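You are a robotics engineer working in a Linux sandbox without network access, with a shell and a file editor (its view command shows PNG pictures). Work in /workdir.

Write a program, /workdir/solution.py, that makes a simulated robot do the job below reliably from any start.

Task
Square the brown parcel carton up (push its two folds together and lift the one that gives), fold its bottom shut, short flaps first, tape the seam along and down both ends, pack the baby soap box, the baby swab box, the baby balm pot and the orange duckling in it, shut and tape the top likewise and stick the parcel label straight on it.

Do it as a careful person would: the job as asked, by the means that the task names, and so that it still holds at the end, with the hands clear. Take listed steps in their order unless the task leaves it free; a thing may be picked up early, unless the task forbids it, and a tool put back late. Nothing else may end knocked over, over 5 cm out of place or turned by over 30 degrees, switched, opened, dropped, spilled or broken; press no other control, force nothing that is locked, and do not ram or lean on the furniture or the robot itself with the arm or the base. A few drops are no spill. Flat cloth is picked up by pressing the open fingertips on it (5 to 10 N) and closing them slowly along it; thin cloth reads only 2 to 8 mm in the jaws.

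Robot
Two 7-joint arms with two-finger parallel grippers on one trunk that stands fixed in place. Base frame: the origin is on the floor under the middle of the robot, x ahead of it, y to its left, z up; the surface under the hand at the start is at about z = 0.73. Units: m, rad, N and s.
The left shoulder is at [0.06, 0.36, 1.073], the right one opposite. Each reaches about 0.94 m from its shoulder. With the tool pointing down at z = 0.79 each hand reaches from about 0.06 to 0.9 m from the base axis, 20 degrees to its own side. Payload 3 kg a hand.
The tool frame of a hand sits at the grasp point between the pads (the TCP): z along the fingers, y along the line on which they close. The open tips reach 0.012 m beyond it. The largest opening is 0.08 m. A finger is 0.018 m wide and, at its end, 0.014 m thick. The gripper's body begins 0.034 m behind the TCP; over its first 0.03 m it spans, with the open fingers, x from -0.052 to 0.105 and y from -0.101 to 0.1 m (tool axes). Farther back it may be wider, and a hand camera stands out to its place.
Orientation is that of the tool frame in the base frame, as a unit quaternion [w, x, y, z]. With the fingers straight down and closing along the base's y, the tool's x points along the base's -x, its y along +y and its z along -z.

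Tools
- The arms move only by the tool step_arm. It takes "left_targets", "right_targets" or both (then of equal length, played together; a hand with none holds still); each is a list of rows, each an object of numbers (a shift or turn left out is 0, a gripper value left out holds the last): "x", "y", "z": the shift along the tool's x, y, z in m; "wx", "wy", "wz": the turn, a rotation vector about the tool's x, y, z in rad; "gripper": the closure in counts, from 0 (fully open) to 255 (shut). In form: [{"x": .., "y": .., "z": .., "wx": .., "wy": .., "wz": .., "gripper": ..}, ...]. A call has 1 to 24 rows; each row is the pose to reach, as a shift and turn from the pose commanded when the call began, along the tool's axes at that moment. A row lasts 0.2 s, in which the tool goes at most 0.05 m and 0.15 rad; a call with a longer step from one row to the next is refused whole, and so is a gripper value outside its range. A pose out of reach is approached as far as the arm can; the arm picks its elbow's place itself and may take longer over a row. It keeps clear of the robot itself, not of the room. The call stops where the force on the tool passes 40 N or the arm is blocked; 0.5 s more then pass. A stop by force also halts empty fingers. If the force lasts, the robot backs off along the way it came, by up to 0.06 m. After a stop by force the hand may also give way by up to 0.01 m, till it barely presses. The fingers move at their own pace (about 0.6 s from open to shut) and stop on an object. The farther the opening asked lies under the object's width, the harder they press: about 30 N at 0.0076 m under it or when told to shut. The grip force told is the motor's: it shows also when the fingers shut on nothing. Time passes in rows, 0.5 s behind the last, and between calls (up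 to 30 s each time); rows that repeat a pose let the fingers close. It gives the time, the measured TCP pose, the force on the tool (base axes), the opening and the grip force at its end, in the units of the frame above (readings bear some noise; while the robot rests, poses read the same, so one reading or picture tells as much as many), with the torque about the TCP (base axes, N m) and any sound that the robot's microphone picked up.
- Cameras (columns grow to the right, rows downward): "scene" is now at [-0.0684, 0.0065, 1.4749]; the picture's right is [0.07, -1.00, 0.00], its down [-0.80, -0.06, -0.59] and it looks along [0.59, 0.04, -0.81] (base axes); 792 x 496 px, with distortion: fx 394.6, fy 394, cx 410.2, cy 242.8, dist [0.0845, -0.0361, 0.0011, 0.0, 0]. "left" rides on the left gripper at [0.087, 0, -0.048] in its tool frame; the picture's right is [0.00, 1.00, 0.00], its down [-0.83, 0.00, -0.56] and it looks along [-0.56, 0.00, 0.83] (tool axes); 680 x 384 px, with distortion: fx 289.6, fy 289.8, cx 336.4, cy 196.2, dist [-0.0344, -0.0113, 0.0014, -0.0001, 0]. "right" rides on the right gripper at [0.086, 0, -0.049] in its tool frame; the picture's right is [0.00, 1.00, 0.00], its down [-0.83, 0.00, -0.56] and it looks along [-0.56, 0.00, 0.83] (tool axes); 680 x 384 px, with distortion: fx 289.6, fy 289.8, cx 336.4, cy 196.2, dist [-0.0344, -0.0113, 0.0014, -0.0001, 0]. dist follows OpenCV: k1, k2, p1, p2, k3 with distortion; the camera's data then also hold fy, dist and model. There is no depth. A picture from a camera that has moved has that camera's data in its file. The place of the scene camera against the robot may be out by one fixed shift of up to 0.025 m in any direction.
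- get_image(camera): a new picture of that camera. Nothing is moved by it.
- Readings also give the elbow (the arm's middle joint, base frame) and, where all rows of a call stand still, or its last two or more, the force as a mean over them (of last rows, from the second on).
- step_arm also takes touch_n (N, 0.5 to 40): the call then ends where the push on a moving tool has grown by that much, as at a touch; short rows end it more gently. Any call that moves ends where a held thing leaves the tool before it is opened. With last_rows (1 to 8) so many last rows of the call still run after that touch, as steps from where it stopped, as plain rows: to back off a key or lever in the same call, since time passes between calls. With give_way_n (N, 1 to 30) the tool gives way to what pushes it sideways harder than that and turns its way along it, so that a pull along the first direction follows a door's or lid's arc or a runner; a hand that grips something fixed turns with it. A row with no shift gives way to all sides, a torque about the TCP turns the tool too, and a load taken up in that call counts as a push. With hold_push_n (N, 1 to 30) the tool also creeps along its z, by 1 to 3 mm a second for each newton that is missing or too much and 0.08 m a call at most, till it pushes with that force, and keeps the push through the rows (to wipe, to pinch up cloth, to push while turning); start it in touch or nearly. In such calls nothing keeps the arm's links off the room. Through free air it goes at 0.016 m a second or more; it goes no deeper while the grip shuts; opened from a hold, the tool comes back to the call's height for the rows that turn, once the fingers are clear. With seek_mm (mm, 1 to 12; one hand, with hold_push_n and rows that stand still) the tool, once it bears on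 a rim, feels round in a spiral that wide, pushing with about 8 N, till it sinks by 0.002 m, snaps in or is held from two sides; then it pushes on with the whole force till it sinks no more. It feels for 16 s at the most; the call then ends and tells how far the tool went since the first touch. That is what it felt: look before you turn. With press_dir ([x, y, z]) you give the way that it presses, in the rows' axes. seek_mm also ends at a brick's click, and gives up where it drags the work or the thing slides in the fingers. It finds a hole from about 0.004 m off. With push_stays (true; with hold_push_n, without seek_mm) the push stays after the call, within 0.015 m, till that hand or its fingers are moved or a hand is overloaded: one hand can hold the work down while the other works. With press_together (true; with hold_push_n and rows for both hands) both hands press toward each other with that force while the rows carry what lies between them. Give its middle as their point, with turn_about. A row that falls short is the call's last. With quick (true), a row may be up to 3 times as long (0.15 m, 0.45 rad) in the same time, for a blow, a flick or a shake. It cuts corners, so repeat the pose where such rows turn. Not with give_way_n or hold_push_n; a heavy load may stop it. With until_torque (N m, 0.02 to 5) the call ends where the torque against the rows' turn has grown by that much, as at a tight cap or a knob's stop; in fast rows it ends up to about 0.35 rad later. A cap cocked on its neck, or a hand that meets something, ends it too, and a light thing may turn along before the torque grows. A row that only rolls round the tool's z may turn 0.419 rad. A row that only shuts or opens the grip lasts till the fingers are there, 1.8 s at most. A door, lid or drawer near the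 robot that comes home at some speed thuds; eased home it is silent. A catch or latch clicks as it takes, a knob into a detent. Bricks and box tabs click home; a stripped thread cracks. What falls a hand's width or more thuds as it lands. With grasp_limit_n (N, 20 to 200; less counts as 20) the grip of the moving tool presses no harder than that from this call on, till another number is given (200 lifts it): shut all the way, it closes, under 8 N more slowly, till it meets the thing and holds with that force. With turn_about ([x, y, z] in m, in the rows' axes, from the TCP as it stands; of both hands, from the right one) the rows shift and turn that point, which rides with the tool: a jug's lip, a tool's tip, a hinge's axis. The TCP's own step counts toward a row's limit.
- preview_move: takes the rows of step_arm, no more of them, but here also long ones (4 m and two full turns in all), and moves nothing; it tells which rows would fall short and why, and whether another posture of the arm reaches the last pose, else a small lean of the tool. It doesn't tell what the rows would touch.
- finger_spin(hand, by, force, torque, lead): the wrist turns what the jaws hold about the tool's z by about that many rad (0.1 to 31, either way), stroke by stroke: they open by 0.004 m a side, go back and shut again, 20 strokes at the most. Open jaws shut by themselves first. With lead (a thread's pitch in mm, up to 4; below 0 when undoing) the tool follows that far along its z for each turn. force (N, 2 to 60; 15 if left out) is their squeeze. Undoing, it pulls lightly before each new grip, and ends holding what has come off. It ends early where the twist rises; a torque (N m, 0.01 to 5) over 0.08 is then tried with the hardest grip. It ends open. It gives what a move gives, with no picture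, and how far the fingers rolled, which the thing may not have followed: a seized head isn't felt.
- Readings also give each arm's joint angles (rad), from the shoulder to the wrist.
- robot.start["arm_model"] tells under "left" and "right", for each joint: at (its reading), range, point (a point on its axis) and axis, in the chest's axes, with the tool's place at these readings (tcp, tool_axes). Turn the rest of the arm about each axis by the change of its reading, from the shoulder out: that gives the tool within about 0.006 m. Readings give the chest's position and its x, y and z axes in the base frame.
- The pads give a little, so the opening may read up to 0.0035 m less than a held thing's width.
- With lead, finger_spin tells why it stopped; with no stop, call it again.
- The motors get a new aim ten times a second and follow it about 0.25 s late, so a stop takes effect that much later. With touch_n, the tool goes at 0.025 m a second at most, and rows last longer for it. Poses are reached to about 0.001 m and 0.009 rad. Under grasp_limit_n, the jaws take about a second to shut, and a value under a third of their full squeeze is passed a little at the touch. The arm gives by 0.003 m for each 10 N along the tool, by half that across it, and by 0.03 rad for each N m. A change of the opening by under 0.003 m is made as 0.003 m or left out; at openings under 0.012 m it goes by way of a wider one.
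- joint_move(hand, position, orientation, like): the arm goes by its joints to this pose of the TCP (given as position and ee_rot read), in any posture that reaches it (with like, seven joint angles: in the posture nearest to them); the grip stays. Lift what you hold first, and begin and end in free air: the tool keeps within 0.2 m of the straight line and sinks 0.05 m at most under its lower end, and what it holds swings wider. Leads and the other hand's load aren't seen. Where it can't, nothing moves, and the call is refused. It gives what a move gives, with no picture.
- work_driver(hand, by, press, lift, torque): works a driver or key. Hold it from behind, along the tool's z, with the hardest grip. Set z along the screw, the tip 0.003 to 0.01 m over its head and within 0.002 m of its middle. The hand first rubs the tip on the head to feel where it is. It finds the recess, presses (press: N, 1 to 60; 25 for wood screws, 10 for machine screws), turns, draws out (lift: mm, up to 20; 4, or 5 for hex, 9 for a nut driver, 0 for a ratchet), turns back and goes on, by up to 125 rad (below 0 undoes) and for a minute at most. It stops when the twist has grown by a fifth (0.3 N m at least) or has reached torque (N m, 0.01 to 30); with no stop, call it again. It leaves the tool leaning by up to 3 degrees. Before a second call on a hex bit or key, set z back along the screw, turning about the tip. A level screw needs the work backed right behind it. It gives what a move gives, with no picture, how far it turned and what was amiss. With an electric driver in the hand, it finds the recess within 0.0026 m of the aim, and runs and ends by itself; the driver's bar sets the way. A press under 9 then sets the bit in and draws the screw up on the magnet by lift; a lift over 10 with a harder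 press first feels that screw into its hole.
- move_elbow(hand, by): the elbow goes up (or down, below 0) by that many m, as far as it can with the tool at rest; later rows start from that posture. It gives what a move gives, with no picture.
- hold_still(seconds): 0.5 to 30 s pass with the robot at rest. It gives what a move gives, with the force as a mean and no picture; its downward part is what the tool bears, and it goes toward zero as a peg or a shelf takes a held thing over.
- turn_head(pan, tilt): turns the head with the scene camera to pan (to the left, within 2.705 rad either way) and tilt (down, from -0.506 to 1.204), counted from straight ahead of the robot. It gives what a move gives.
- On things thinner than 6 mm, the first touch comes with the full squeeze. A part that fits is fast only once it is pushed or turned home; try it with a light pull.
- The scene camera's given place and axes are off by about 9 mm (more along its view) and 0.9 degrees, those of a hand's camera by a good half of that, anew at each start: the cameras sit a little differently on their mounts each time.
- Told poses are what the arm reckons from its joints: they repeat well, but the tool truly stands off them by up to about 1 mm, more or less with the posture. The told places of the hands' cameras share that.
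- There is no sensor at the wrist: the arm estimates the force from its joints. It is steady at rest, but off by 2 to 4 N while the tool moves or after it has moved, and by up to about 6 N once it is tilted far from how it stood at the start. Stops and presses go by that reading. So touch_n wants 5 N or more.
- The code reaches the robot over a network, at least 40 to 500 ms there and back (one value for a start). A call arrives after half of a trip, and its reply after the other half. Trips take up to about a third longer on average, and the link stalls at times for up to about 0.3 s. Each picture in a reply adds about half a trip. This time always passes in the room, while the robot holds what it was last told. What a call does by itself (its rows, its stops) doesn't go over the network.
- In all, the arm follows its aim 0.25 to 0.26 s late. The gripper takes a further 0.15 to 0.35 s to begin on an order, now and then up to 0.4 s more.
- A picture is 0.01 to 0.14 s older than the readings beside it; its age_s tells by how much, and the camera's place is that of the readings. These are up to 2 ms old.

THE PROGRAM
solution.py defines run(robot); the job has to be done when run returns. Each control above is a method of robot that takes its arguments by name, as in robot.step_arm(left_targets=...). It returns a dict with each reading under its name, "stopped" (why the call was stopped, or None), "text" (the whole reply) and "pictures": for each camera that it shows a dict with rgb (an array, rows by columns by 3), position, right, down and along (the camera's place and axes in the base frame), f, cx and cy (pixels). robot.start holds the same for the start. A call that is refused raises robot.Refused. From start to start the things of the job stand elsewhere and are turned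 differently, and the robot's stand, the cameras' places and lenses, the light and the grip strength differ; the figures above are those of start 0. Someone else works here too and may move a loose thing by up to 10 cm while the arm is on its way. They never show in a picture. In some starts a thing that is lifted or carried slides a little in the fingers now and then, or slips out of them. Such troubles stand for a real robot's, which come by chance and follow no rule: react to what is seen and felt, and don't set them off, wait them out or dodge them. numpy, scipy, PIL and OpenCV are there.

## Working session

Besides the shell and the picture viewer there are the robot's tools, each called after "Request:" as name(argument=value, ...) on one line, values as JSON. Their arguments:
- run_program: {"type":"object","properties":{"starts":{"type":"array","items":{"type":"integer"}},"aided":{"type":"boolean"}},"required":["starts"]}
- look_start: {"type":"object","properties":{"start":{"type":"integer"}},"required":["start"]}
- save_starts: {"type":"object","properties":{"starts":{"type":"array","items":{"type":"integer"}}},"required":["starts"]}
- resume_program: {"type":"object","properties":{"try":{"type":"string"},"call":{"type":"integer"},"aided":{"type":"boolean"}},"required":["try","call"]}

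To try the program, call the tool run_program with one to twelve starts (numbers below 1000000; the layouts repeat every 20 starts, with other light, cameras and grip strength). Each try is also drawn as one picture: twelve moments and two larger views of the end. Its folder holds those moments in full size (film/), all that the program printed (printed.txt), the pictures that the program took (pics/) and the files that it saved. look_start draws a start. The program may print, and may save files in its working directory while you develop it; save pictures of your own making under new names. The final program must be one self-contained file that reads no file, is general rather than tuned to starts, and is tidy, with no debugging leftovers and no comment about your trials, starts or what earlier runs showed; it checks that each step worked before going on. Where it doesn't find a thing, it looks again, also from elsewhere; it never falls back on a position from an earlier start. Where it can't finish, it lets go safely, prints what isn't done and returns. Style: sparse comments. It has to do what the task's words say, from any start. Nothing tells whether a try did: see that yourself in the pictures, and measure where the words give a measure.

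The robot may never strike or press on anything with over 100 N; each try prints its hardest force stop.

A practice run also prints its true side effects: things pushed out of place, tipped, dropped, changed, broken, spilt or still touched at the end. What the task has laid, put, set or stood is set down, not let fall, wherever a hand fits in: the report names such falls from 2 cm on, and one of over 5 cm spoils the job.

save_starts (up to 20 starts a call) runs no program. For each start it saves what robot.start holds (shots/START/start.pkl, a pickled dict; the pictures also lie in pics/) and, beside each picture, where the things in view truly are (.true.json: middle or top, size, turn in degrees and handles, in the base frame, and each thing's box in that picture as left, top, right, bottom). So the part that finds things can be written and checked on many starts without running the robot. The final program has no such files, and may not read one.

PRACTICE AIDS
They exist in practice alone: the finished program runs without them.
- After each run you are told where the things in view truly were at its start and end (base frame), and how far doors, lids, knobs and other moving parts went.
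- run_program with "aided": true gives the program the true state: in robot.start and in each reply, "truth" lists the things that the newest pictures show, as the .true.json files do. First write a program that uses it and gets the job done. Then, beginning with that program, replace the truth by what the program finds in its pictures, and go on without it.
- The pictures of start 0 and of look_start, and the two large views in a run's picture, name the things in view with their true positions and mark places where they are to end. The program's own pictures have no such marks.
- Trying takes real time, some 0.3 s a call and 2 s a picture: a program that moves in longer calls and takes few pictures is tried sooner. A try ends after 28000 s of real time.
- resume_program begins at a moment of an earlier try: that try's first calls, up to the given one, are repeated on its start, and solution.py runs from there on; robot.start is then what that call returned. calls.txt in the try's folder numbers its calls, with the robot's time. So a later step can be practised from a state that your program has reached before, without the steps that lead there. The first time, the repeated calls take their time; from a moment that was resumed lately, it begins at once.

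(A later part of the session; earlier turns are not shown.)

View /tmp/a.png

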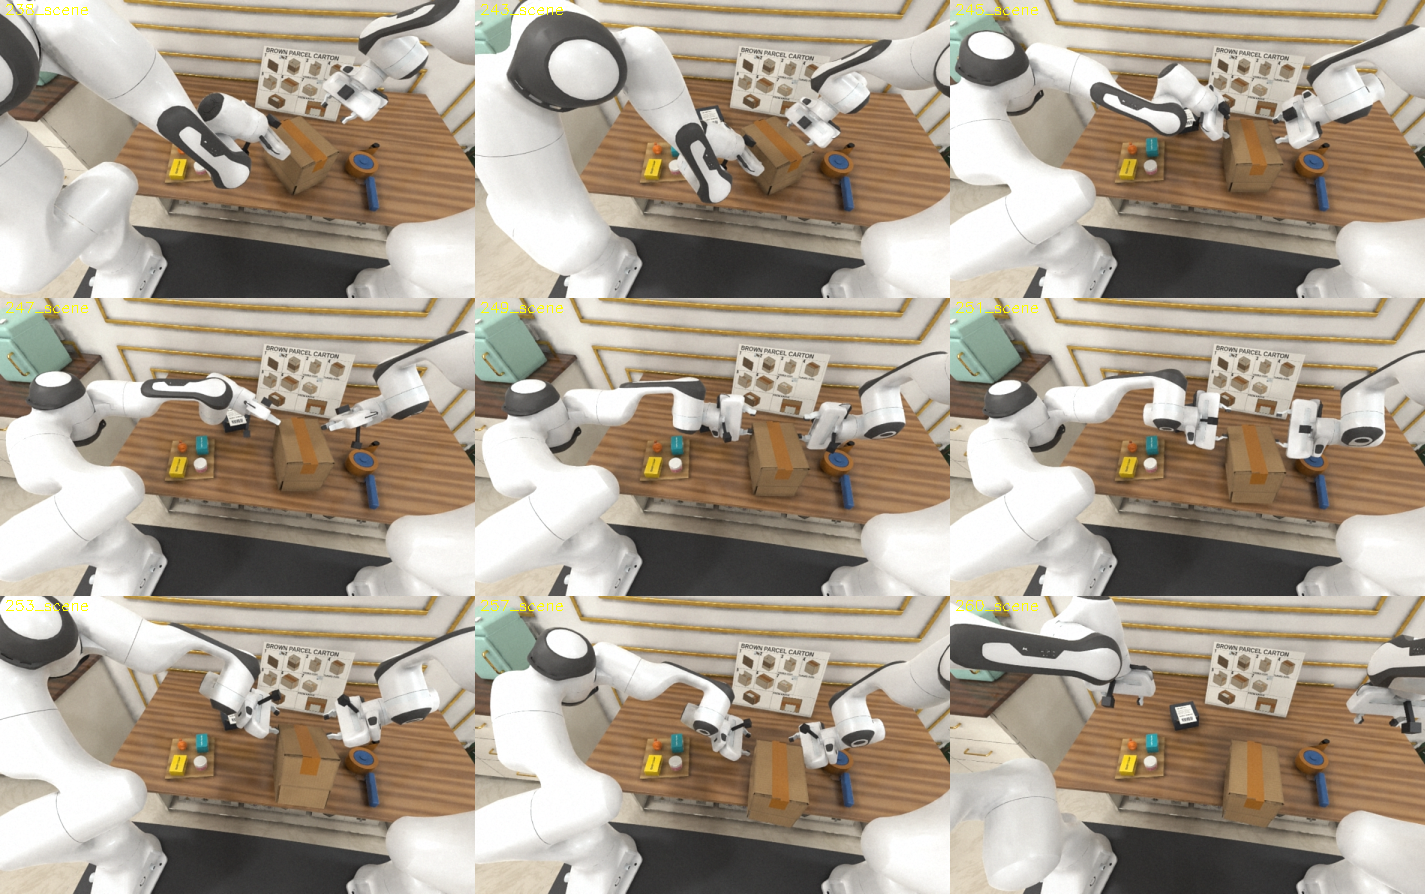

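```bash
cd /workdir; ls dev runs | head -120; cat dev/base1.py
```

```text
dev:
base0.py
base1.py
crop.sh
e1.py
e10.py
e11.py
e12.py
e13.py
e14.py
e15.py
e16.py
e17.py
e18.py
e19.py
e2.py
e20.py
e21.py
e22.py
e23.py
e24.py
e25.py
e3.py
e4.py
e5.py
e6.py
e7.py
e8.py
e9.py
fl.py
gun.py
kin.py
lay.py
m.sh
mont.py
sq.py
tr.py
vz.py

runs:
002_start5
003_start5
004_start5
005_start5
006_start5
007_start5
008_start19
009_start19
010_start19
011_start19
012_start19
013_start19
014_start19
015_start19
016_start19
017_start19
018_start19
019_start19
020_start19
021_start19
022_start19
023_start19
024_start19
025_start19
026_start19
027_start19
028_start19
029_start19
030_start19
031_start19
032_start19
033_start19
034_start19
035_start19
036_start19
037_start19
038_start19
039_start19
040_start19
041_start19
042_start19
043_start19
044_start19
045_start19
046_start19
import time
import numpy as np
import cv2
from scipy.spatial.transform import Rotation as Rot, Slerp
np.set_printoptions(precision=4, suppress=True, linewidth=200)
D = np.pi / 180
def V(*a): return np.array(a, float)
X, Y, Z = np.eye(3)
def unit(v):
    v = np.asarray(v, float); return v / np.linalg.norm(v)
def q2R(q): return Rot.from_quat([q[1], q[2], q[3], q[0]]).as_matrix()
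def R2q(R):
    x, y, z, w = Rot.from_matrix(R).as_quat(); return [float(w), float(x), float(y), float(z)]
def rot(axis, a): return Rot.from_rotvec(unit(axis) * a).as_matrix()
def frame(z, x):
    z = unit(z); x = unit(np.asarray(x, float) - z * np.dot(x, z)); return np.column_stack([x, np.cross(z, x), z])
def down(yaw): return rot([0, 0, 1], yaw) @ np.diag([-1., 1, -1])
def campose(eye, target, up=(0,0,1)):
    a = unit(np.asarray(target)-eye)
    d = unit(np.asarray(up,float) - a*np.dot(up,a))
    r = np.cross(d, a)
    C = np.column_stack([r,d,a])
    Ct = np.column_stack([[0,1,0],unit([-0.83,0,-0.56]),unit([-0.56,0,0.83])])
    R = C@Ct.T
    return np.asarray(eye)-R@V(0.087,0,-0.048), R

class Bot:
    def __init__(s, robot):
        s.r = robot; s.last = robot.start
        if 'left_position' not in s.last: s.last = robot.hold_still(seconds=0.5)
        s.cmd = {h: s.pose(h) for h in ('left', 'right')}
        s.T = {}
        s.note(robot.start)
    def note(s, r):
        for t in r.get('truth', []): s.T[t['name'].replace('brown parcel carton', 'c')] = t
    def pose(s, h): return np.array(s.last[h + '_position']), q2R(s.last[h + '_ee_rot'])
    def pic(s, cam):
        r = s.r.get_image(camera=cam); s.note(r); return r['pictures'][cam]
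    def wait(s, t):
        s.last = s.r.hold_still(seconds=t); s.note(s.last)
    def jm(s, h, p, R, like=None):
        kw = dict(like=list(like)) if like is not None else {}
        s.last = s.r.joint_move(hand=h, position=[float(x) for x in p], orientation=R2q(R), **kw)
        s.cmd[h] = (np.array(p, float), R)
        return s.last
    def move(s, h, p=None, R=None, grip=None, **kw):
        p0, R0 = s.cmd[h]
        return s.path({h: [(p0 if p is None else p, R0 if R is None else R)]}, {h: grip}, **kw)
    def grip(s, h, g, n=1, **kw):
        s.last = s.r.step_arm(**{h + '_targets': [{'gripper': g}] * n}, **kw); s.note(s.last); return s.last
    def path(s, ways, grip={}, v=0.04, w=0.14, **kw):
        hs = list(ways); rows = {h: [] for h in hs}; prev = dict(s.cmd)
        for k in range(len(ways[hs[0]])):
            d = {h: (np.asarray(ways[h][k][0]) - prev[h][0], Rot.from_matrix(prev[h][1].T @ ways[h][k][1]).as_rotvec()) for h in hs}
            n = int(max(1, *[np.ceil(max(np.linalg.norm(a) / v, np.linalg.norm(b) / w) - 1e-6) for a, b in d.values()]))
            for h in hs:
                rows[h] += [(prev[h][0] + d[h][0] * i / n, prev[h][1] @ Rot.from_rotvec(d[h][1] * i / n).as_matrix()) for i in range(1, n + 1)]
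                prev[h] = rows[h][-1]
        for a in range(0, len(rows[hs[0]]), 24):
            args = {}
            for h in hs:
                p0, R0 = s.cmd[h]; out = []
                for p, R in rows[h][a:a + 24]:
                    r = dict(zip(('x', 'y', 'z', 'wx', 'wy', 'wz'), map(float, np.r_[R0.T @ (p - p0), Rot.from_matrix(R0.T @ R).as_rotvec()])))
                    if grip.get(h) is not None: r['gripper'] = grip[h]
                    out.append(r)
                args[h + '_targets'] = out
            s.last = s.r.step_arm(**args, **kw); s.note(s.last)
            for h in hs:
                s.cmd[h] = s.pose(h) if s.last['stopped'] or 'hold_push_n' in kw else rows[h][a:a + 24][-1]
                e = np.linalg.norm(s.pose(h)[0] - s.cmd[h][0])
                if e > 0.005 + 0.0005 * np.linalg.norm(s.last[h + "_wrist_force"]):
                    print('  !short', h, round(e, 3), s.last[h + '_joint angles'], s.extra())
                    if np.linalg.norm(s.last[h + '_wrist_force']) < 7: s.cmd[h] = s.pose(h)
            if s.last['stopped']:
                print('  stop:', s.last['stopped'][:70]); break
            if 'out of reach' in s.last['text']:
                for h in hs: s.cmd[h] = s.pose(h)
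                break
        return s.last
    def extra(s):
        return [l for l in s.last['text'].split('\n') if not l.startswith(('left_','right_','chest','head','time_s','left joints allow','right joints allow','stops so far'))]
    def show(s, tag='', full=False):
        r = s.last; T = {t['name'].replace('brown parcel carton', 'c'): t for t in r.get('truth', [])}
        ang = {''.join(w[0] + (w[1] if w in ('back', 'bottom') else '') for w in n.split()[1:]): t['now'] for n, t in sorted(T.items()) if 'now' in t}
        if 'baw' in ang: ang['lw'] = 180 - ang.pop('baw')
        ang = ' '.join('%s=%.1f' % (k, v) for k, v in ang.items() if full or abs(v) > 1)
        c = T.get('c')
        print(tag, 't=%.0f' % r['time_s'], ang, (c['centre'], c['yaw'], c['tilt']) if c else '', 'L', r['left_wrist_force'], 'R', r['right_wrist_force'])
        if [l for l in s.extra() if not l.startswith('stopped')]: print('    ', s.extra())
    def ang(s, n):
        T = {t['name'].replace('brown parcel carton', 'c'): t for t in s.last.get('truth', [])}
        if n == 'wall':
            return T['c left wall']['now'] if 'c left wall' in T else 180 - T['c back wall']['now']
        return T['c ' + n]['now']
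```

```bash
cd /workdir; cat dev/sq.py dev/fl.py dev/gun.py dev/tr.py dev/e25.py
```

```text
def cen(b,pr=True):
    b.pic('scene'); b.wait(0.5)
    T={t['name'].replace('brown parcel carton','c'):t for t in b.last['truth']}
    if pr: print({k[2:]:(v['centre'],v.get('now')) for k,v in T.items() if k=='c' or k.endswith('wall')}, T.get('c',{}).get('yaw'),T.get('c',{}).get('tilt'))
    return T
def square(b,x0,y,dy=0.06):
    xf=x0+0.36
    RL=down(0); RR=down(0)@rot(Y,-8*D)
    b.path({'left':[(V(x0-0.03,y,0.9),RL)],'right':[(V(xf+0.02,y,0.9),RR)]},{'left':255,'right':255})
    b.pic('scene')
    zl=0.7428; zr=0.7445
    b.path({'left':[(V(x0-0.025,y,zl),RL),(V(x0-0.012,y,zl),RL)],'right':[(V(xf+0.025,y,zr),RR),(V(xf+0.012,y,zr),RR)]},v=0.03)
    b.path({'right':[(V(xf-0.001,y,zr),RR)],'left':[(V(x0+0.001,y,zl),RL)]},v=0.003); b.show('sq')
    def at(a,sq):
        a=a*D
        return V(xf+0.009-sq-0.15*(1-np.cos(a)),y,zr+0.15*(np.sin(a)-np.sin(2*D))-0.008*np.sin(a)),RR
    b.path({'right':[at(a,0.010) for a in (5,10,15)]},v=0.004); b.show('a15')
    y+=dy
    b.path({'right':[at(15,0.008)],'left':[(V(x0-0.001,y,zl),RL)]},v=0.01)
    b.path({'right':[at(30,0.002)],'left':[(V(x0-0.008,y,zl),RL)]},v=0.005)
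    b.path({'right':[at(a,0.001) for a in range(35,51,5)]},v=0.01); b.show(50)
    b.path({'right':[at(a,-0.002) for a in range(40,9,-10)]},v=0.01)
    b.path({'right':[(b.cmd['right'][0]+V(0.02,0,0.0),RR),(b.cmd['right'][0]+V(0.02,0,0.1),RR),(V(0.55,y-0.25,1.0),down(0))],
            'left':[(V(x0-0.02,y,zl),RL),(V(x0-0.03,y,0.9),RL),(V(0.45,0.3,1.05),down(0))]},{'left':255})
    b.move('right',None,down(90*D),grip=0)
def RX(a): return rot(X,a*D)@down(180*D)
def standup(b,r=0.05,H=0.085):
    T=cen(b); c=V(*T['c back wall']['centre'])
    edge=V(c[0]-0.105+r,c[1]-0.1305,0.73); a=45; R=RX(a); zt=R[:,2]; up=-R[:,1]
    L=edge+V(0,0.021,0.018); p=L+0.04*up-0.012*zt
    b.path({'right':[(p+V(0,-0.06,0.1),R),(p+V(0,-0.05,0),R),(p,R)]})
    b.move('right',p+V(0,-0.014,0.02),grip=128,v=0.005)
    b.move('right',p+V(0,-0.028,0.05),grip=255,v=0.005); b.show('pinch'); print(b.last['right_opening'])
    b.move('right',p+V(0,-0.028,0.25),v=0.02)
    Dp=V(0.56,0.0,0.73+H+0.243)
    def at(th):
        u=rot(Z,-th*D)@X; return Dp+r*u,down((180-th)*D)
    RL=down(-90*D)@rot(Y,-45*D)
    post=Dp+V(-0.12,0.0035+0.014,-0.068)
    b.path({'right':[at(15)],'left':[(post+V(0,0.05,0),RL)]},v=0.02,w=0.07);  print(b.last['right_opening'])
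    b.move('left',post,v=0.01)
    for t0,t1 in ((20,60),(65,90),(95,120),(125,135),(140,145)):
        b.path({'right':[at(t) for t in range(t0,t1+1,5)]},w=0.09); b.show(t1); print(b.last['right_opening'],b.last['right_wrist_torque'])
    cen(b); b.wait(3)
    b.path({'right':[at(t) for t in range(140,74,-5)]},w=0.09); b.show('back')
    b.move('left',V(0.45,0.3,1.05),down(0)); cen(b)
    q=V(0.55-0.105+r,-0.12+0.075,Dp[2])
    b.move('right',q,down(180*D)); b.move('right',q-V(0,0,H-0.01),v=0.02); b.move('right',q-V(0,0,H+0.02),v=0.005,touch_n=5); b.show('down'); print(b.pose('right')[0])
    b.grip('right',0,3); b.move('right',q+V(0,0,0.0)); b.move('right',q+V(0,-0.35,0.0)); cen(b); b.show('free',True)
def cpose(b):
    T=cen(b,False); c=T['c']; Q=rot(Z,c['yaw']*D)
    W=[V(*T['c '+n+' wall']['centre']) for n in ('left','right') if 'c '+n+' wall' in T]
    return (np.mean(W,0) if len(W)==2 else None),c
def shorts(b,C,Q,lean=22):
    def tip(s,a,r=0.048,up=0,out=0):
        a=a*D; n=s*Q[:,0]
        R=frame(-Z*np.cos(lean*D)-n*np.sin(lean*D),Q[:,1]*np.sign(-Q[0,1]))
        yin=R[:,1]*np.sign(-R[:,1]@n)
        c=C+n*(0.1065-r*np.sin(a)+0.002*np.cos(a)+out)+Z*(-0.004+r*np.cos(a)+0.002*np.sin(a)+up)
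        return c-yin*0.052-R[:,2]*0.012,R
    sl=np.sign(Q[1,0]); H=(('left',sl),('right',-sl))
    b.path({h:[tip(s,0,up=0.09,out=0.02),tip(s,0,out=0.015)] for h,s in H},{'left':0,'right':0}); b.pic('scene')
    for A in ((0,15,30,45),(60,75,90),(100,110)):
        b.path({h:[tip(s,a) for a in A] for h,s in H},v=0.008); b.show(A[-1])
    b.path({h:[tip(s,90),tip(s,60),tip(s,40,up=0.01),tip(s,0,up=0.09,out=0.1)] for h,s in H},v=0.02); b.pic('scene'); b.wait(0.5); b.show('up')
def cp(b):
    b.pic('scene'); b.wait(0.5)
    t=truth(b,'inside'); return V(*t['top'][:2],0.9185),t['yaw']
GRIP=V(-0.181,0.033,0); GT=10*D
RGT=np.diag([-1.,1,-1])@rot(Y,-GT)
def gunpose(roller, tilt, yaw=0):
    h=V(-np.sin(tilt),0,np.cos(tilt)); zg=-Y; xg=-h
    Rg=rot(Z,yaw)@np.column_stack([xg,np.cross(zg,xg),zg])
    return np.asarray(roller)+Rg@GRIP, Rg@RGT
def truth(b,name):
    l=[t for t in b.last['truth'] if t['name'].endswith(name)]
    return l[0] if l else None
def putgun(b):
    c=V(0.467,-0.401,0.759); Rg=rot(Z,-7*D); roller=c+Rg@V(0.141,-0.05,0)
    p=roller+Rg@GRIP; R=Rg@RGT
    b.move('right',p+V(0,0,0.2),R,v=0.02,w=0.1); b.move('right',p+V(0,0,0.002),v=0.02); b.grip('right',100,2); b.move('right',p+V(0,0,0.2))
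def look(b,h,eye,tg):
    p,R=campose(eye,tg); b.move(h,p,R); b.pic(h)
MIR={'left':1,'right':-1}
def split(h,R,p):
    z=R[:,2]; ax=np.cross(-Z,z); lean=ax*(np.arccos(np.clip(-z[2],-1,1))/max(np.linalg.norm(ax),1e-9))
    x=-(Rot.from_rotvec(-lean).as_matrix()@R)[:,0]; yaw=np.arctan2(x[1],x[0])
    s=MIR[h]; mid=s*(-45*D-np.arctan2(0.36-s*p[1],p[0]-0.06))
    return mid+(yaw-mid+np.pi)%(2*np.pi)-np.pi,lean
def swing(b,h,p,R,n=6):
    p0,R0=b.cmd[h]; y0,l0=split(h,R0,p0); y1,l1=split(h,R,p)
    return [(p0+(p-p0)*f,Rot.from_rotvec(l0+(l1-l0)*f).as_matrix()@down(y0+(y1-y0)*f)) for f in np.linspace(0,1,n+1)[1:]]
def go(b,grip={},**to):
    return b.path({h:swing(b,h,*t) for h,t in to.items()},grip)
def clamp(P,az,th,beta,s,gap):
    n=s*rot(Z,az*D)@X
    up=rot(s*n,th*D)@Z
    R=frame(-n*np.cos(beta*D)-up*np.sin(beta*D),-up)
    return P+n*(0.0787+gap+0.012*np.cos(beta*D)+0.009*abs(np.sin(beta*D))),R
def run(robot):
    b = Bot(robot); C=V(0.473,-0.1235,0.825); az=126
    def both(P,az,th,be,gap,up=0): return {h:clamp(P+up*Z,az,th,be,s,gap) for h,s in MIR.items()}
    def run_(L,**kw):
        b.path({h:[w[h] for w in L] for h in MIR},**kw)
        c=truth(b,'inside'); cc=truth(b,'carton')
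        print(c and c['top'],cc and (cc['yaw'],cc['tilt']),b.last['left_wrist_force'],b.last['right_wrist_force'],np.round(b.last['left_joint angles'],1),np.round(b.last['right_joint angles'],1),b.extra())
    go(b,{'left':0,'right':0},**both(C,az,0,45,0.03,0.17)); b.pic('scene')
    run_([both(C,az,0,45,0.02)]); run_([both(C,az,0,45,0.002)],v=0.01); run_([both(C,az,0,45,-0.0035)],v=0.003)
    g=-0.0035; P=V(0.5,-0.12,0.95)
    run_([both(C,az,0,45,g,0.03)],v=0.01); b.pic('scene')
    run_([both(C+(P-C)*f+V(0,0,0.03*(1-f)),az+(90-az)*f,0,45,g) for f in (0.25,0.5,0.75,1)],v=0.02,w=0.07); b.pic('scene')
    for A in ((15,30,45),(60,75,90),(105,120,135),(150,165,180)):
        run_([both(P,90,t,45-75*t/180,g) for t in A],v=0.02,w=0.07); b.pic('scene')
    E=V(0.5,-0.12,0.8235)
    run_([both(E,90,180,-30,g,0.01)],v=0.02); run_([both(E,90,180,-30,g,-0.001)],v=0.004); b.pic('scene')
    run_([both(E,90,180,-30,0.02,-0.001),both(E,90,180,-30,0.04,0.2)],v=0.02)
    go(b,left=(V(0.45,0.3,1.05),down(0)),right=(V(0.45,-0.45,1.05),down(0))); b.pic('scene'); b.wait(0.5); b.show('end',True)
```

```bash
cd /workdir; cat dev/kin.py dev/vz.py dev/m.sh dev/crop.sh dev/lay.py
```

```text
import pickle,numpy as np
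exec(open('/workdir/dev/base1.py').read().split('class Bot')[0])
S=pickle.load(open('/workdir/shots/19/start.pkl','rb')); M=S['arm_model']; CH=V(0,0,1.0729)
def skew(a): return np.array([[0,-a[2],a[1]],[a[2],0,-a[0]],[-a[1],a[0],0]])
class Arm:
    def __init__(s,h):
        m=M[h]; s.h=h; s.at=V(*m['at']); s.ax=[unit(a) for a in m['axis']]; s.pt=[V(*p)+CH for p in m['point']]
        s.lo,s.hi=np.array(m['range']).T; s.tcp=V(*m['tcp'])+CH; s.R=np.array(m['tool_axes']).T
        s.K=[skew(a) for a in s.ax]; s.K2=[k@k for k in s.K]
    def fk(s,q):
        R=np.eye(3); t=np.zeros(3); A=[];P=[]
        for i in range(7):
            A.append(R@s.ax[i]); P.append(R@s.pt[i]+t); d=q[i]-s.at[i]
            r=np.eye(3)+np.sin(d)*s.K[i]+(1-np.cos(d))*s.K2[i]
            t=t+R@(s.pt[i]-r@s.pt[i]); R=R@r
        return R@s.tcp+t,R@s.R,np.array(A),np.array(P)
    def ik(s,p,R,q=None,it=60,q0=None):
        q=s.at.copy() if q is None else q.copy()
        mid=V(0,0,0,2.0,0,1.2,-0.8)
        for k in range(it):
            t,r,A,P=s.fk(q)
            e=np.r_[p-t,Rot.from_matrix(R@r.T).as_rotvec()*0.3]
            J=np.r_[np.cross(A,t-P).T,A.T*0.3]
            Ji=J.T@np.linalg.inv(J@J.T+1e-4*np.eye(6))
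            g=-(q-mid)*V(0.3,0.1,1,0,0.15,0,0)*0.1
            g+=0.5*(np.maximum(0,s.lo+0.35-q)-np.maximum(0,q-s.hi+0.35))
            dq=Ji@e+(np.eye(7)-Ji@J)@g*(k<it-8)
            dq*=min(1,0.3/np.abs(dq).max()); q=np.clip(q+dq,s.lo,s.hi)
        t,r,A,P=s.fk(q)
        err=np.linalg.norm(p-t)+0.1*np.linalg.norm(Rot.from_matrix(R@r.T).as_rotvec())
        return q,err,min((q-s.lo).min(),(s.hi-q).min()),P
ARM={h:Arm(h) for h in('left','right')}
def chk(h,poses,pr=True,tag=''):
    a=ARM[h]; q=a.at; out=[]
    p0,R0,_,_=a.fk(q)
    for p,R in poses:
        rv=Rot.from_matrix(R0.T@R).as_rotvec(); n=int(np.linalg.norm(rv)/0.5)+1
        for i in range(1,n+1):
            q,e,m,P=a.ik(p0+(p-p0)*i/n,R0@Rot.from_rotvec(rv*i/n).as_matrix(),q,40 if i==n else 12)
        p0,R0=p,R; out.append((e,m,q,P))
        if pr: print(tag,h[0],p.round(3),'err %.3f marg %.2f'%(e,m),q.round(2),'elb',P[3].round(2),'wr',P[4].round(2))
    return out
if __name__=='__main__':
    print(ARM['left'].fk(V(2.217,1.023,-0.935,2.297,-0.529,0.056,1.998))[3])
    print(ARM['left'].fk(V(1.742,0.763,-0.672,2.22,-0.733,0.12,1.97))[3])
    chk('left',[(V(0.38,-0.112,0.747),down(0)@rot(Y,-33*D))])
    chk('left',[(V(0.38,-0.112,0.747),down(-60*D)@rot(Y,-5*D))])
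    chk('right',[(V(0.38,-0.112,0.747),down(0)@rot(Y,-33*D))])
import json,cv2,numpy as np
def load(path):
    j=json.load(open(path[:-4]+'.json')); j={k:(np.array(v) if isinstance(v,list) else v) for k,v in j.items()}
    j['rgb']=cv2.imread(path)[:,:,::-1].copy(); return j
def project(pic,P):
    d=np.asarray(P,float)-pic['position']
    z=d@pic['along']; x=d@pic['right']/z; y=d@pic['down']/z
    k1,k2,p1,p2,k3=pic['dist']; r2=x*x+y*y; g=1+r2*(k1+r2*(k2+r2*k3))
    u=(x*g+2*p1*x*y+p2*(r2+2*x*x))*pic['f']+pic['cx']; v=(y*g+p1*(r2+2*y*y)+2*p2*x*y)*pic['fy']+pic['cy']
    bad=(z<0.01)|(r2>2.6)
    return np.stack([np.where(bad,-1e4,u),np.where(bad,-1e4,v)],-1)
def ray(pic,uv):
    K=np.array([[pic['f'],0,pic['cx']],[0,pic['fy'],pic['cy']],[0,0,1]])
    n=cv2.undistortPointsIter(np.array(uv,float).reshape(-1,1,2),K,np.array(pic['dist'],float),None,None,(3,30,1e-9)).reshape(-1,2)
    return n[:,:1]*pic['right']+n[:,1:]*pic['down']+pic['along']
def onz(pic,uv,z):
    r=ray(pic,uv); return pic['position']+r*((z-pic['position'][2])/r[:,2:])
def ortho(pic,o,eu,ev,nu,nv,res):
    u,v=np.meshgrid(np.arange(nu)*res,np.arange(nv)*res)
    P=np.array(o)+u[...,None]*np.array(eu)+v[...,None]*np.array(ev)
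    m=project(pic,P).astype(np.float32)
    return cv2.remap(pic['rgb'],m[...,0],m[...,1],cv2.INTER_CUBIC)
def grid(im,step,col=(255,255,255)):
    o=im.copy()
    for x in range(0,im.shape[1],step): cv2.line(o,(x,0),(x,im.shape[0]),col,1)
    for y in range(0,im.shape[0],step): cv2.line(o,(0,y),(im.shape[1],y),col,1)
    return cv2.addWeighted(im,0.75,o,0.25,0)
def save(p,im): cv2.imwrite(p,im[:,:,::-1])
#!/bin/bash
# m.sh cols scale [first last]: montage of latest run's pictures
R=$(ls -d /workdir/runs/* | tail -1)
F=$(ls $R/pics/*.png | grep -v '/000_' | sed -n "${3:-1},${4:-99}p" | sed -e 's/\(left\|right\).png/\1.png:r/')
python3 /workdir/dev/mont.py /tmp/a.png $1 $2 $F
#!/bin/bash
# crop.sh x0 y0 x1 y1 scale [pattern]: last picture of the latest run
python3 - "$@" <<'PY'
import cv2,glob,sys
a=sys.argv[1:]; R=sorted(glob.glob('/workdir/runs/*'))[-1]
f=sorted(glob.glob(R+'/pics/*%s*.png'%(a[5] if len(a)>5 else 'scene')))[-1]
x0,y0,x1,y1=map(int,a[:4]); cv2.imwrite('/tmp/a.png',cv2.resize(cv2.imread(f)[y0:y1,x0:x1],None,fx=float(a[4]),fy=float(a[4]),interpolation=cv2.INTER_CUBIC))
PY
import json,glob,cv2,numpy as np,pickle
S=330
def px(p): return (int(200-(p[1]+0.05)*S*0.95+20),int(250-(p[0]-0.22)*S*0.95))
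G=np.full((4*260,5*440,3),255,np.uint8)
for s in range(20):
    T={}
    for f in glob.glob(f'shots/{s}/pics/*.true.json'):
        d=json.load(open(f))
        for t in (d if isinstance(d,list) else d['things']): T[t['name']]=t
    im=np.full((260,440,3),255,np.uint8)
    for x in np.arange(0.3,1.0,0.1): cv2.line(im,px((x,0.7)),px((x,-0.8)),(230,230,230))
    for y in np.arange(-0.7,0.7,0.1): cv2.line(im,px((0.2,y)),px((1,y)),(230,230,230) if abs(y)>0.01 else (150,150,150))
    def rect(c,yaw,x0,x1,y0,y1,col):
        a=np.radians(yaw);u=np.array([np.cos(a),np.sin(a)]);v=np.array([-u[1],u[0]])
        cv2.polylines(im,[np.array([px(np.array(c[:2])+u*i+v*j) for i,j in((x0,y0),(x1,y0),(x1,y1),(x0,y1))])],True,col,1)
    row=[]
    for n,t in T.items():
        if n=='brown parcel carton': rect(t['centre'],t['yaw'],-0.105,0.255,-0.13,0.13,(0,80,160)); row.append(('c',t['centre'][:2],t['yaw']))
        elif 'centre' in t and 'size' in t:
            rect(t['centre'],t['yaw'],-t['size'][0]/2,t['size'][0]/2,-t['size'][1]/2,t['size'][1]/2,(200,0,0) if 'gun' in n else (0,0,0))
            if n in('blue tape gun','gift board','label feeder'): row.append((n[:6],t['centre'][:2],t['yaw']))
    cv2.putText(im,str(s),(5,20),0,0.7,(0,0,255),2)
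    cv2.rectangle(im,(0,0),(439,259),(0,0,0))
    G[s//5*260:s//5*260+260,s%5*440:s%5*440+440]=im
    print(s,sorted(row),[n for n in T if 'leaf' in n and print(T[n])])
cv2.imwrite('/tmp/a.png',G)
```

```bash
cd /workdir; python3 dev/lay.py; for f in e12 e17 e19 e20; do echo "## $f"; cat dev/$f.py; done
```

```text
0 [('c', [0.424, -0.065], -23.0), ('gift b', [0.395, 0.267], 149.0), ('label ', [0.652, 0.277], -103.0)] []
1 [('blue t', [0.422, -0.579], -1.0), ('c', [0.42, -0.332], -24.0), ('gift b', [0.408, 0.042], -135.0), ('label ', [0.642, 0.081], -96.0)] []
2 [('c', [0.546, -0.271], 28.0), ('gift b', [0.571, 0.189], -59.0), ('label ', [0.836, 0.048], -84.0)] []
3 [('c', [0.449, -0.151], 6.0), ('label ', [0.639, 0.19], -104.0)] []
4 [('blue t', [0.539, -0.478], 0.0), ('c', [0.494, -0.246], 9.0), ('gift b', [0.503, 0.221], 179.0), ('label ', [0.723, 0.197], -92.0)] []
5 [('c', [0.363, -0.131], 0.0), ('gift b', [0.409, 0.203], -122.0), ('label ', [0.638, 0.182], -76.0)] []
6 [('c', [0.532, -0.016], -10.0), ('gift b', [0.503, 0.303], -142.0)] []
7 [('blue t', [0.497, -0.474], 18.0), ('c', [0.432, -0.179], 21.0), ('gift b', [0.441, 0.174], -51.0)] []
8 [('blue t', [0.504, -0.521], -26.0), ('c', [0.467, -0.281], -15.0), ('gift b', [0.444, 0.132], 68.0)] []
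{'name': 'parcel leaflet', 'centre': [0.85, -0.068, 0.863], 'size': [0.42, 0.193, 0.265], 'yaw': -81.0, 'tilt': 0, 'foot_top_z': [0.73, 0.995], 'box': [-55, 185, 254, 489]}
9 [('c', [0.401, -0.064], -32.0), ('gift b', [0.398, 0.237], -80.0), ('label ', [0.615, 0.233], -87.0)] []
10 [('c', [0.549, -0.197], 11.0), ('gift b', [0.554, 0.087], -156.0), ('label ', [0.76, 0.091], -88.0)] []
{'name': 'parcel leaflet', 'centre': [0.825, -0.217, 0.863], 'size': [0.42, 0.193, 0.265], 'yaw': -107.0, 'tilt': 0, 'foot_top_z': [0.73, 0.995], 'box': [-57, 209, 257, 493]}
11 [('blue t', [0.461, -0.536], -3.0), ('gift b', [0.416, 0.177], -120.0), ('label ', [0.649, 0.164], -110.0)] []
12 [('blue t', [0.47, -0.471], 16.0), ('c', [0.473, -0.128], 40.0), ('gift b', [0.432, 0.267], -157.0), ('label ', [0.734, 0.146], -100.0)] []
13 [('label ', [0.613, 0.149], -108.0)] []
14 [('c', [0.563, -0.013], 9.0), ('gift b', [0.506, 0.275], 46.0)] []
15 [('blue t', [0.565, -0.462], -15.0), ('c', [0.494, -0.199], -15.0), ('gift b', [0.501, 0.105], -61.0), ('label ', [0.771, 0.171], -65.0)] []
{'name': 'parcel leaflet', 'centre': [0.852, -0.209, 0.863], 'size': [0.42, 0.193, 0.265], 'yaw': -93.0, 'tilt': 0, 'foot_top_z': [0.73, 0.995], 'box': [-2, 182, 200, 427]}
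16 [('c', [0.476, -0.196], -10.0)] []
{'name': 'parcel leaflet', 'centre': [0.903, -0.002, 0.863], 'size': [0.42, 0.193, 0.265], 'yaw': -99.0, 'tilt': 0, 'foot_top_z': [0.73, 0.995], 'box': [-3, 232, 222, 534]}
17 [('blue t', [0.578, -0.358], 3.0), ('c', [0.496, -0.028], -39.0), ('gift b', [0.451, 0.25], -85.0), ('label ', [0.736, 0.338], -54.0)] []
18 [('blue t', [0.455, -0.414], -7.0), ('c', [0.43, -0.16], -18.0), ('gift b', [0.433, 0.155], 101.0), ('label ', [0.654, 0.266], -118.0)] []
19 [('blue t', [0.467, -0.401], -7.0), ('c', [0.496, -0.112], 0.0), ('gift b', [0.457, 0.307], -79.0)] []
## e12
def run(robot):
    b = Bot(robot); C=V(0.552,-0.030,0.9165); Q=rot(Z,-90*D)
    RA=down(0)@rot(Y,12*D)
    def A(z,dx=-0.006,R=RA): return C+V(dx,0,z)-R[:,2]*0.012,R
    def P(a,back=0,r=0.058,io=18*D):
        a=a*D; rh=V(np.sin(a),0,np.cos(a))
        R=frame(Y*np.cos(io)-rh*np.sin(io),-rh)
        return C+V(-0.0765,-0.096-back,0)+r*rh,R
    b.path({'right':[(V(0.5,-0.3,1.05),down(90*D)),P(0,0.06),P(0,0.03)]},{'right':160}); b.pic('scene'); b.pic('right')
    b.path({'right':[P(0)]},v=0.01); b.grip('right',255,2); b.show('pinch'); print(b.last['right_opening'])
    for a in ((5,10),(15,20),(25,30),(35,40),(45,50)):
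        b.path({'right':[P(x) for x in a]},w=0.06); b.show(a[-1]); print(b.last['right_opening'],b.last['right_wrist_torque'])
    b.pic('scene'); b.pic('right')
    b.path({'left':[A(0.04,0.008),A(0.09,0.015)]},v=0.02); b.show('A out')
    b.path({'right':[P(x) for x in (55,60,65,70)]},w=0.06); b.show(70); print(b.last['right_opening'],b.last['right_wrist_torque'])
    R0=down(0)
    b.path({'left':[A(0.06,-0.036,R0),A(0.018,-0.036,R0)]},v=0.015); b.show('A on')
    b.grip('right',225,2); b.path({'right':[P(70,0.04)]},v=0.01); b.show('B out')
    b.path({'left':[A(0.004,-0.033,R0)]},v=0.005); b.show('A down')
    for z in (0.001,-0.002):
        b.path({'left':[A(z,-0.033,R0)]},v=0.005); b.show(z)
    RB=frame(V(0,np.sin(70*D),-np.cos(70*D)),-Z)
    def B(a,r=0.06,out=0,back=0):
        a=a*D
        return C+V(0.076-r*np.sin(a)+0.016*np.cos(a)+out,-0.085-back,r*np.cos(a)+0.006*np.sin(a))-RB[:,2]*0.012,RB
    b.path({'right':[P(70,0.06),B(0,out=0.02,back=0.06),B(0,out=0.015)]},{'right':255}); b.pic('scene'); b.pic('right')
    for a in ((0,10,20),(30,40),(50,60),(70,80,90)):
        b.path({'right':[B(x) for x in a]},v=0.008); b.show(a[-1])
    b.pic('scene'); b.pic('right'); b.pic('left')
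## e17
def run(robot):
    global RGT
    b = Bot(robot); C,az=cp(b); az+=180; Q=rot(Z,az*D)
    def A(z,x): return C+Q@V(x,0,z+0.012),down(az*D)
    b.path({'left':[A(0.02,-0.03),A(0.06,-0.03),A(0.06,-0.075)]},{'left':60},v=0.01); C,az=cp(b); az+=180; Q=rot(Z,az*D); print(C,az)
    b.path({'left':[A(0.05,-0.075),A(-0.008,-0.075)]},v=0.008); b.show('A'); C,az=cp(b); az+=180; Q=rot(Z,az*D); print(C,az)
    c=V(0.467,-0.401,0.759); Rg=rot(Z,-7*D); roller=c+Rg@V(0.141,-0.05,0)
    RGT=down(0)@rot(Y,-5*D)
    p=roller+Rg@GRIP; R=Rg@RGT
    b.move('right',p+V(0,0,0.12),R,grip=100)
    b.move('right',p,R,v=0.03)
    b.grip('right',255,2); print(b.last['right_opening'],b.last['right_grip_force'])
    b.move('right',p+V(0,0,0.10),R,v=0.02)
    def G(x,z,t=0,y=0): return gunpose(C+Q@V(x,y,z),t*D,az*D)
    b.path({'right':[G(0.17,0.0,-10,-0.15),G(0.17,0.0,0)]},v=0.03,w=0.1); b.pic('scene'); b.pic('left'); b.wait(0.5)
    g=truth(b,'gun'); print(g,b.last['right_joint angles'],b.last['left_joint angles'])
## e19
def sag(b):
    b.pic('scene'); b.pic('right'); b.wait(0.5); g=truth(b,'gun'); p,R=b.pose('right')
    d=(V(*g['handles'][0])-V(*g['centre']))@R
    return np.arctan2(-d[2],d[0])
def run(robot):
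    global RGT
    b = Bot(robot); C=V(0.474,-0.122,0.9185); az=36; Q=rot(Z,az*D)
    s=sag(b); print('sag',s/D); RGT=down(0)@rot(Y,-s)
    def G(x,z,t=0,y=0): return gunpose(C+Q@V(x,y,z),t*D,az*D)
    def F(): return V(*b.last['right_wrist_force'])@Q
    def sh(t): 
        c=truth(b,'inside')
        print(np.round(t,4),F().round(1),(V(*b.last['right_wrist_torque'])@Q)[1].round(2),b.last['right_opening'],b.extra(), c and (c['top'][:2],c['yaw']))
    b.move('left',b.cmd['left'][0]-V(0,0,0.003))
    b.move('right',*G(0.14,-0.02,-10),v=0.02)
    b.move('right',*G(0.135,-0.048,-25),v=0.02); b.wait(0.5); sh(0)
    for x in (0.124,0.118,0.112,0.108):
        b.move('right',*G(x,-0.048,-25),v=0.005); sh(x)
    for z in (-0.03,-0.006):
        b.move('right',*G(0.108,z,-25),v=0.005); sh(z)
    for x,z,t in ((0.110,0.004,-20),(0.109,0.011,-10),(0.104,0.013,5),(0.096,0.013,15),(0.08,0.013,18)):
        b.move('right',*G(x,z,t),v=0.005); sh((x,z))
    p,R=b.cmd['left']
    b.move('left',p+V(0,0,0.02),v=0.005); sh(1)
    RS=Q@frame(V(0,-np.sin(30*D),-np.cos(30*D)),Y)
    def S(z): return C+Q@V(0.0,0.062,z+0.005)-RS[:,2]*0.012,RS
    b.path({'left':[(p+Q@V(0,0.1,0.08),R),S(0.06),S(0.005)]},{'left':0}); b.path({'left':[S(-0.008)]},v=0.005); sh(2); print(b.last['left_joint angles'],b.last['left_wrist_force'])
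    z=0.013
    for x in (0.06,0.03,0,-0.03,-0.06,-0.085,-0.10):
        z+=np.clip((F()[2]-9)*0.0003,-0.002,0.002)
        b.move('right',*G(x,z,15),v=0.005); sh((x,z))
    z0=z+9*0.00045
    for ph,t,d in ((0,18,4),(20,28,4),(40,42,4),(60,55,5),(80,58,6),(90,58,8)):
        r=0.0135-d/1000
        x=-0.1075-r*np.sin(ph*D); z=z0-0.0135+r*np.cos(ph*D)-0.003*ph/90
        b.move('right',*G(x,z,t),v=0.003,w=0.06); sh((ph,x,z))
    for z in (-0.015,-0.03,-0.048):
        b.move('right',*G(x,z,58),v=0.005); sh((x,z))
    print(b.last['right_joint angles'])
    for x,z,t in ((-0.125,-0.05,58),(-0.135,-0.05,45),(-0.145,-0.05,30),(-0.16,-0.04,15),(-0.17,0.03,10)):
        b.move('right',*G(x,z,t),v=0.005,w=0.06); sh((x,z))
    p,R=b.cmd['left']
    b.move('left',p+V(0,0,0.02),v=0.005); b.move('left',p+Q@V(0,0.15,0.15))
    b.move('right',*G(0,0.1,10,-0.2))
    putgun(b); b.move('left',V(0.45,0.3,1.1),down(0)); b.pic('scene'); b.wait(0.5); b.show('end',True)
    b.move('left',*campose(C+Q@V(0.2,0.15,0.15),C+Q@V(0.1,0,-0.02))); b.pic('left')
    b.move('left',V(0.45,0.3,1.1),down(0))
## e20
def run(robot):
    global RGT
    b = Bot(robot); C=V(0.474,-0.122,0.9185); az=36; Q=rot(Z,az*D)
    RGT=down(0)@rot(Y,-19.19*D)
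    def G(x,z,t=0,y=0): return gunpose(C+Q@V(x,y,z),t*D,az*D)
    b.cmd['right']=G(-0.085,0.012,15)
    def F(): return V(*b.last['right_wrist_force'])@Q
    def sh(t): 
        print(np.round(t,4),F().round(1),(V(*b.last['right_wrist_torque'])@Q)[1].round(2),b.last['right_opening'],b.extra())
    for x,z,t in ((-0.1,0.012,15),(-0.108,0.011,18),(-0.114,0.010,20),(-0.120,0.008,25),(-0.131,0.001,35),(-0.132,-0.018,55),(-0.126,-0.018,55),(-0.122,-0.018,55),(-0.120,-0.022,55),(-0.119,-0.028,55),(-0.118,-0.036,55),(-0.118,-0.044,55),(-0.118,-0.054,55),(-0.13,-0.054,55),(-0.145,-0.05,45),(-0.155,-0.04,30),(-0.16,0,15),(-0.17,0.04,10)):
        b.move('right',*G(x,z,t),v=0.004,w=0.06); sh((x,z,t))
    p,R=b.cmd['left']
    b.move('left',p+V(0,0,0.02),v=0.005); b.move('left',p+Q@V(0,0.15,0.15))
    b.move('right',*G(0,0.1,10,-0.2))
    putgun(b); b.move('left',V(0.45,0.3,1.1),down(0)); b.pic('scene'); b.wait(0.5); b.show('end',True)
    b.move('right',V(0.45,-0.5,1.1),down(0)); b.pic('scene')
    b.move('left',V(0.45,0.3,1.1),down(0))
```

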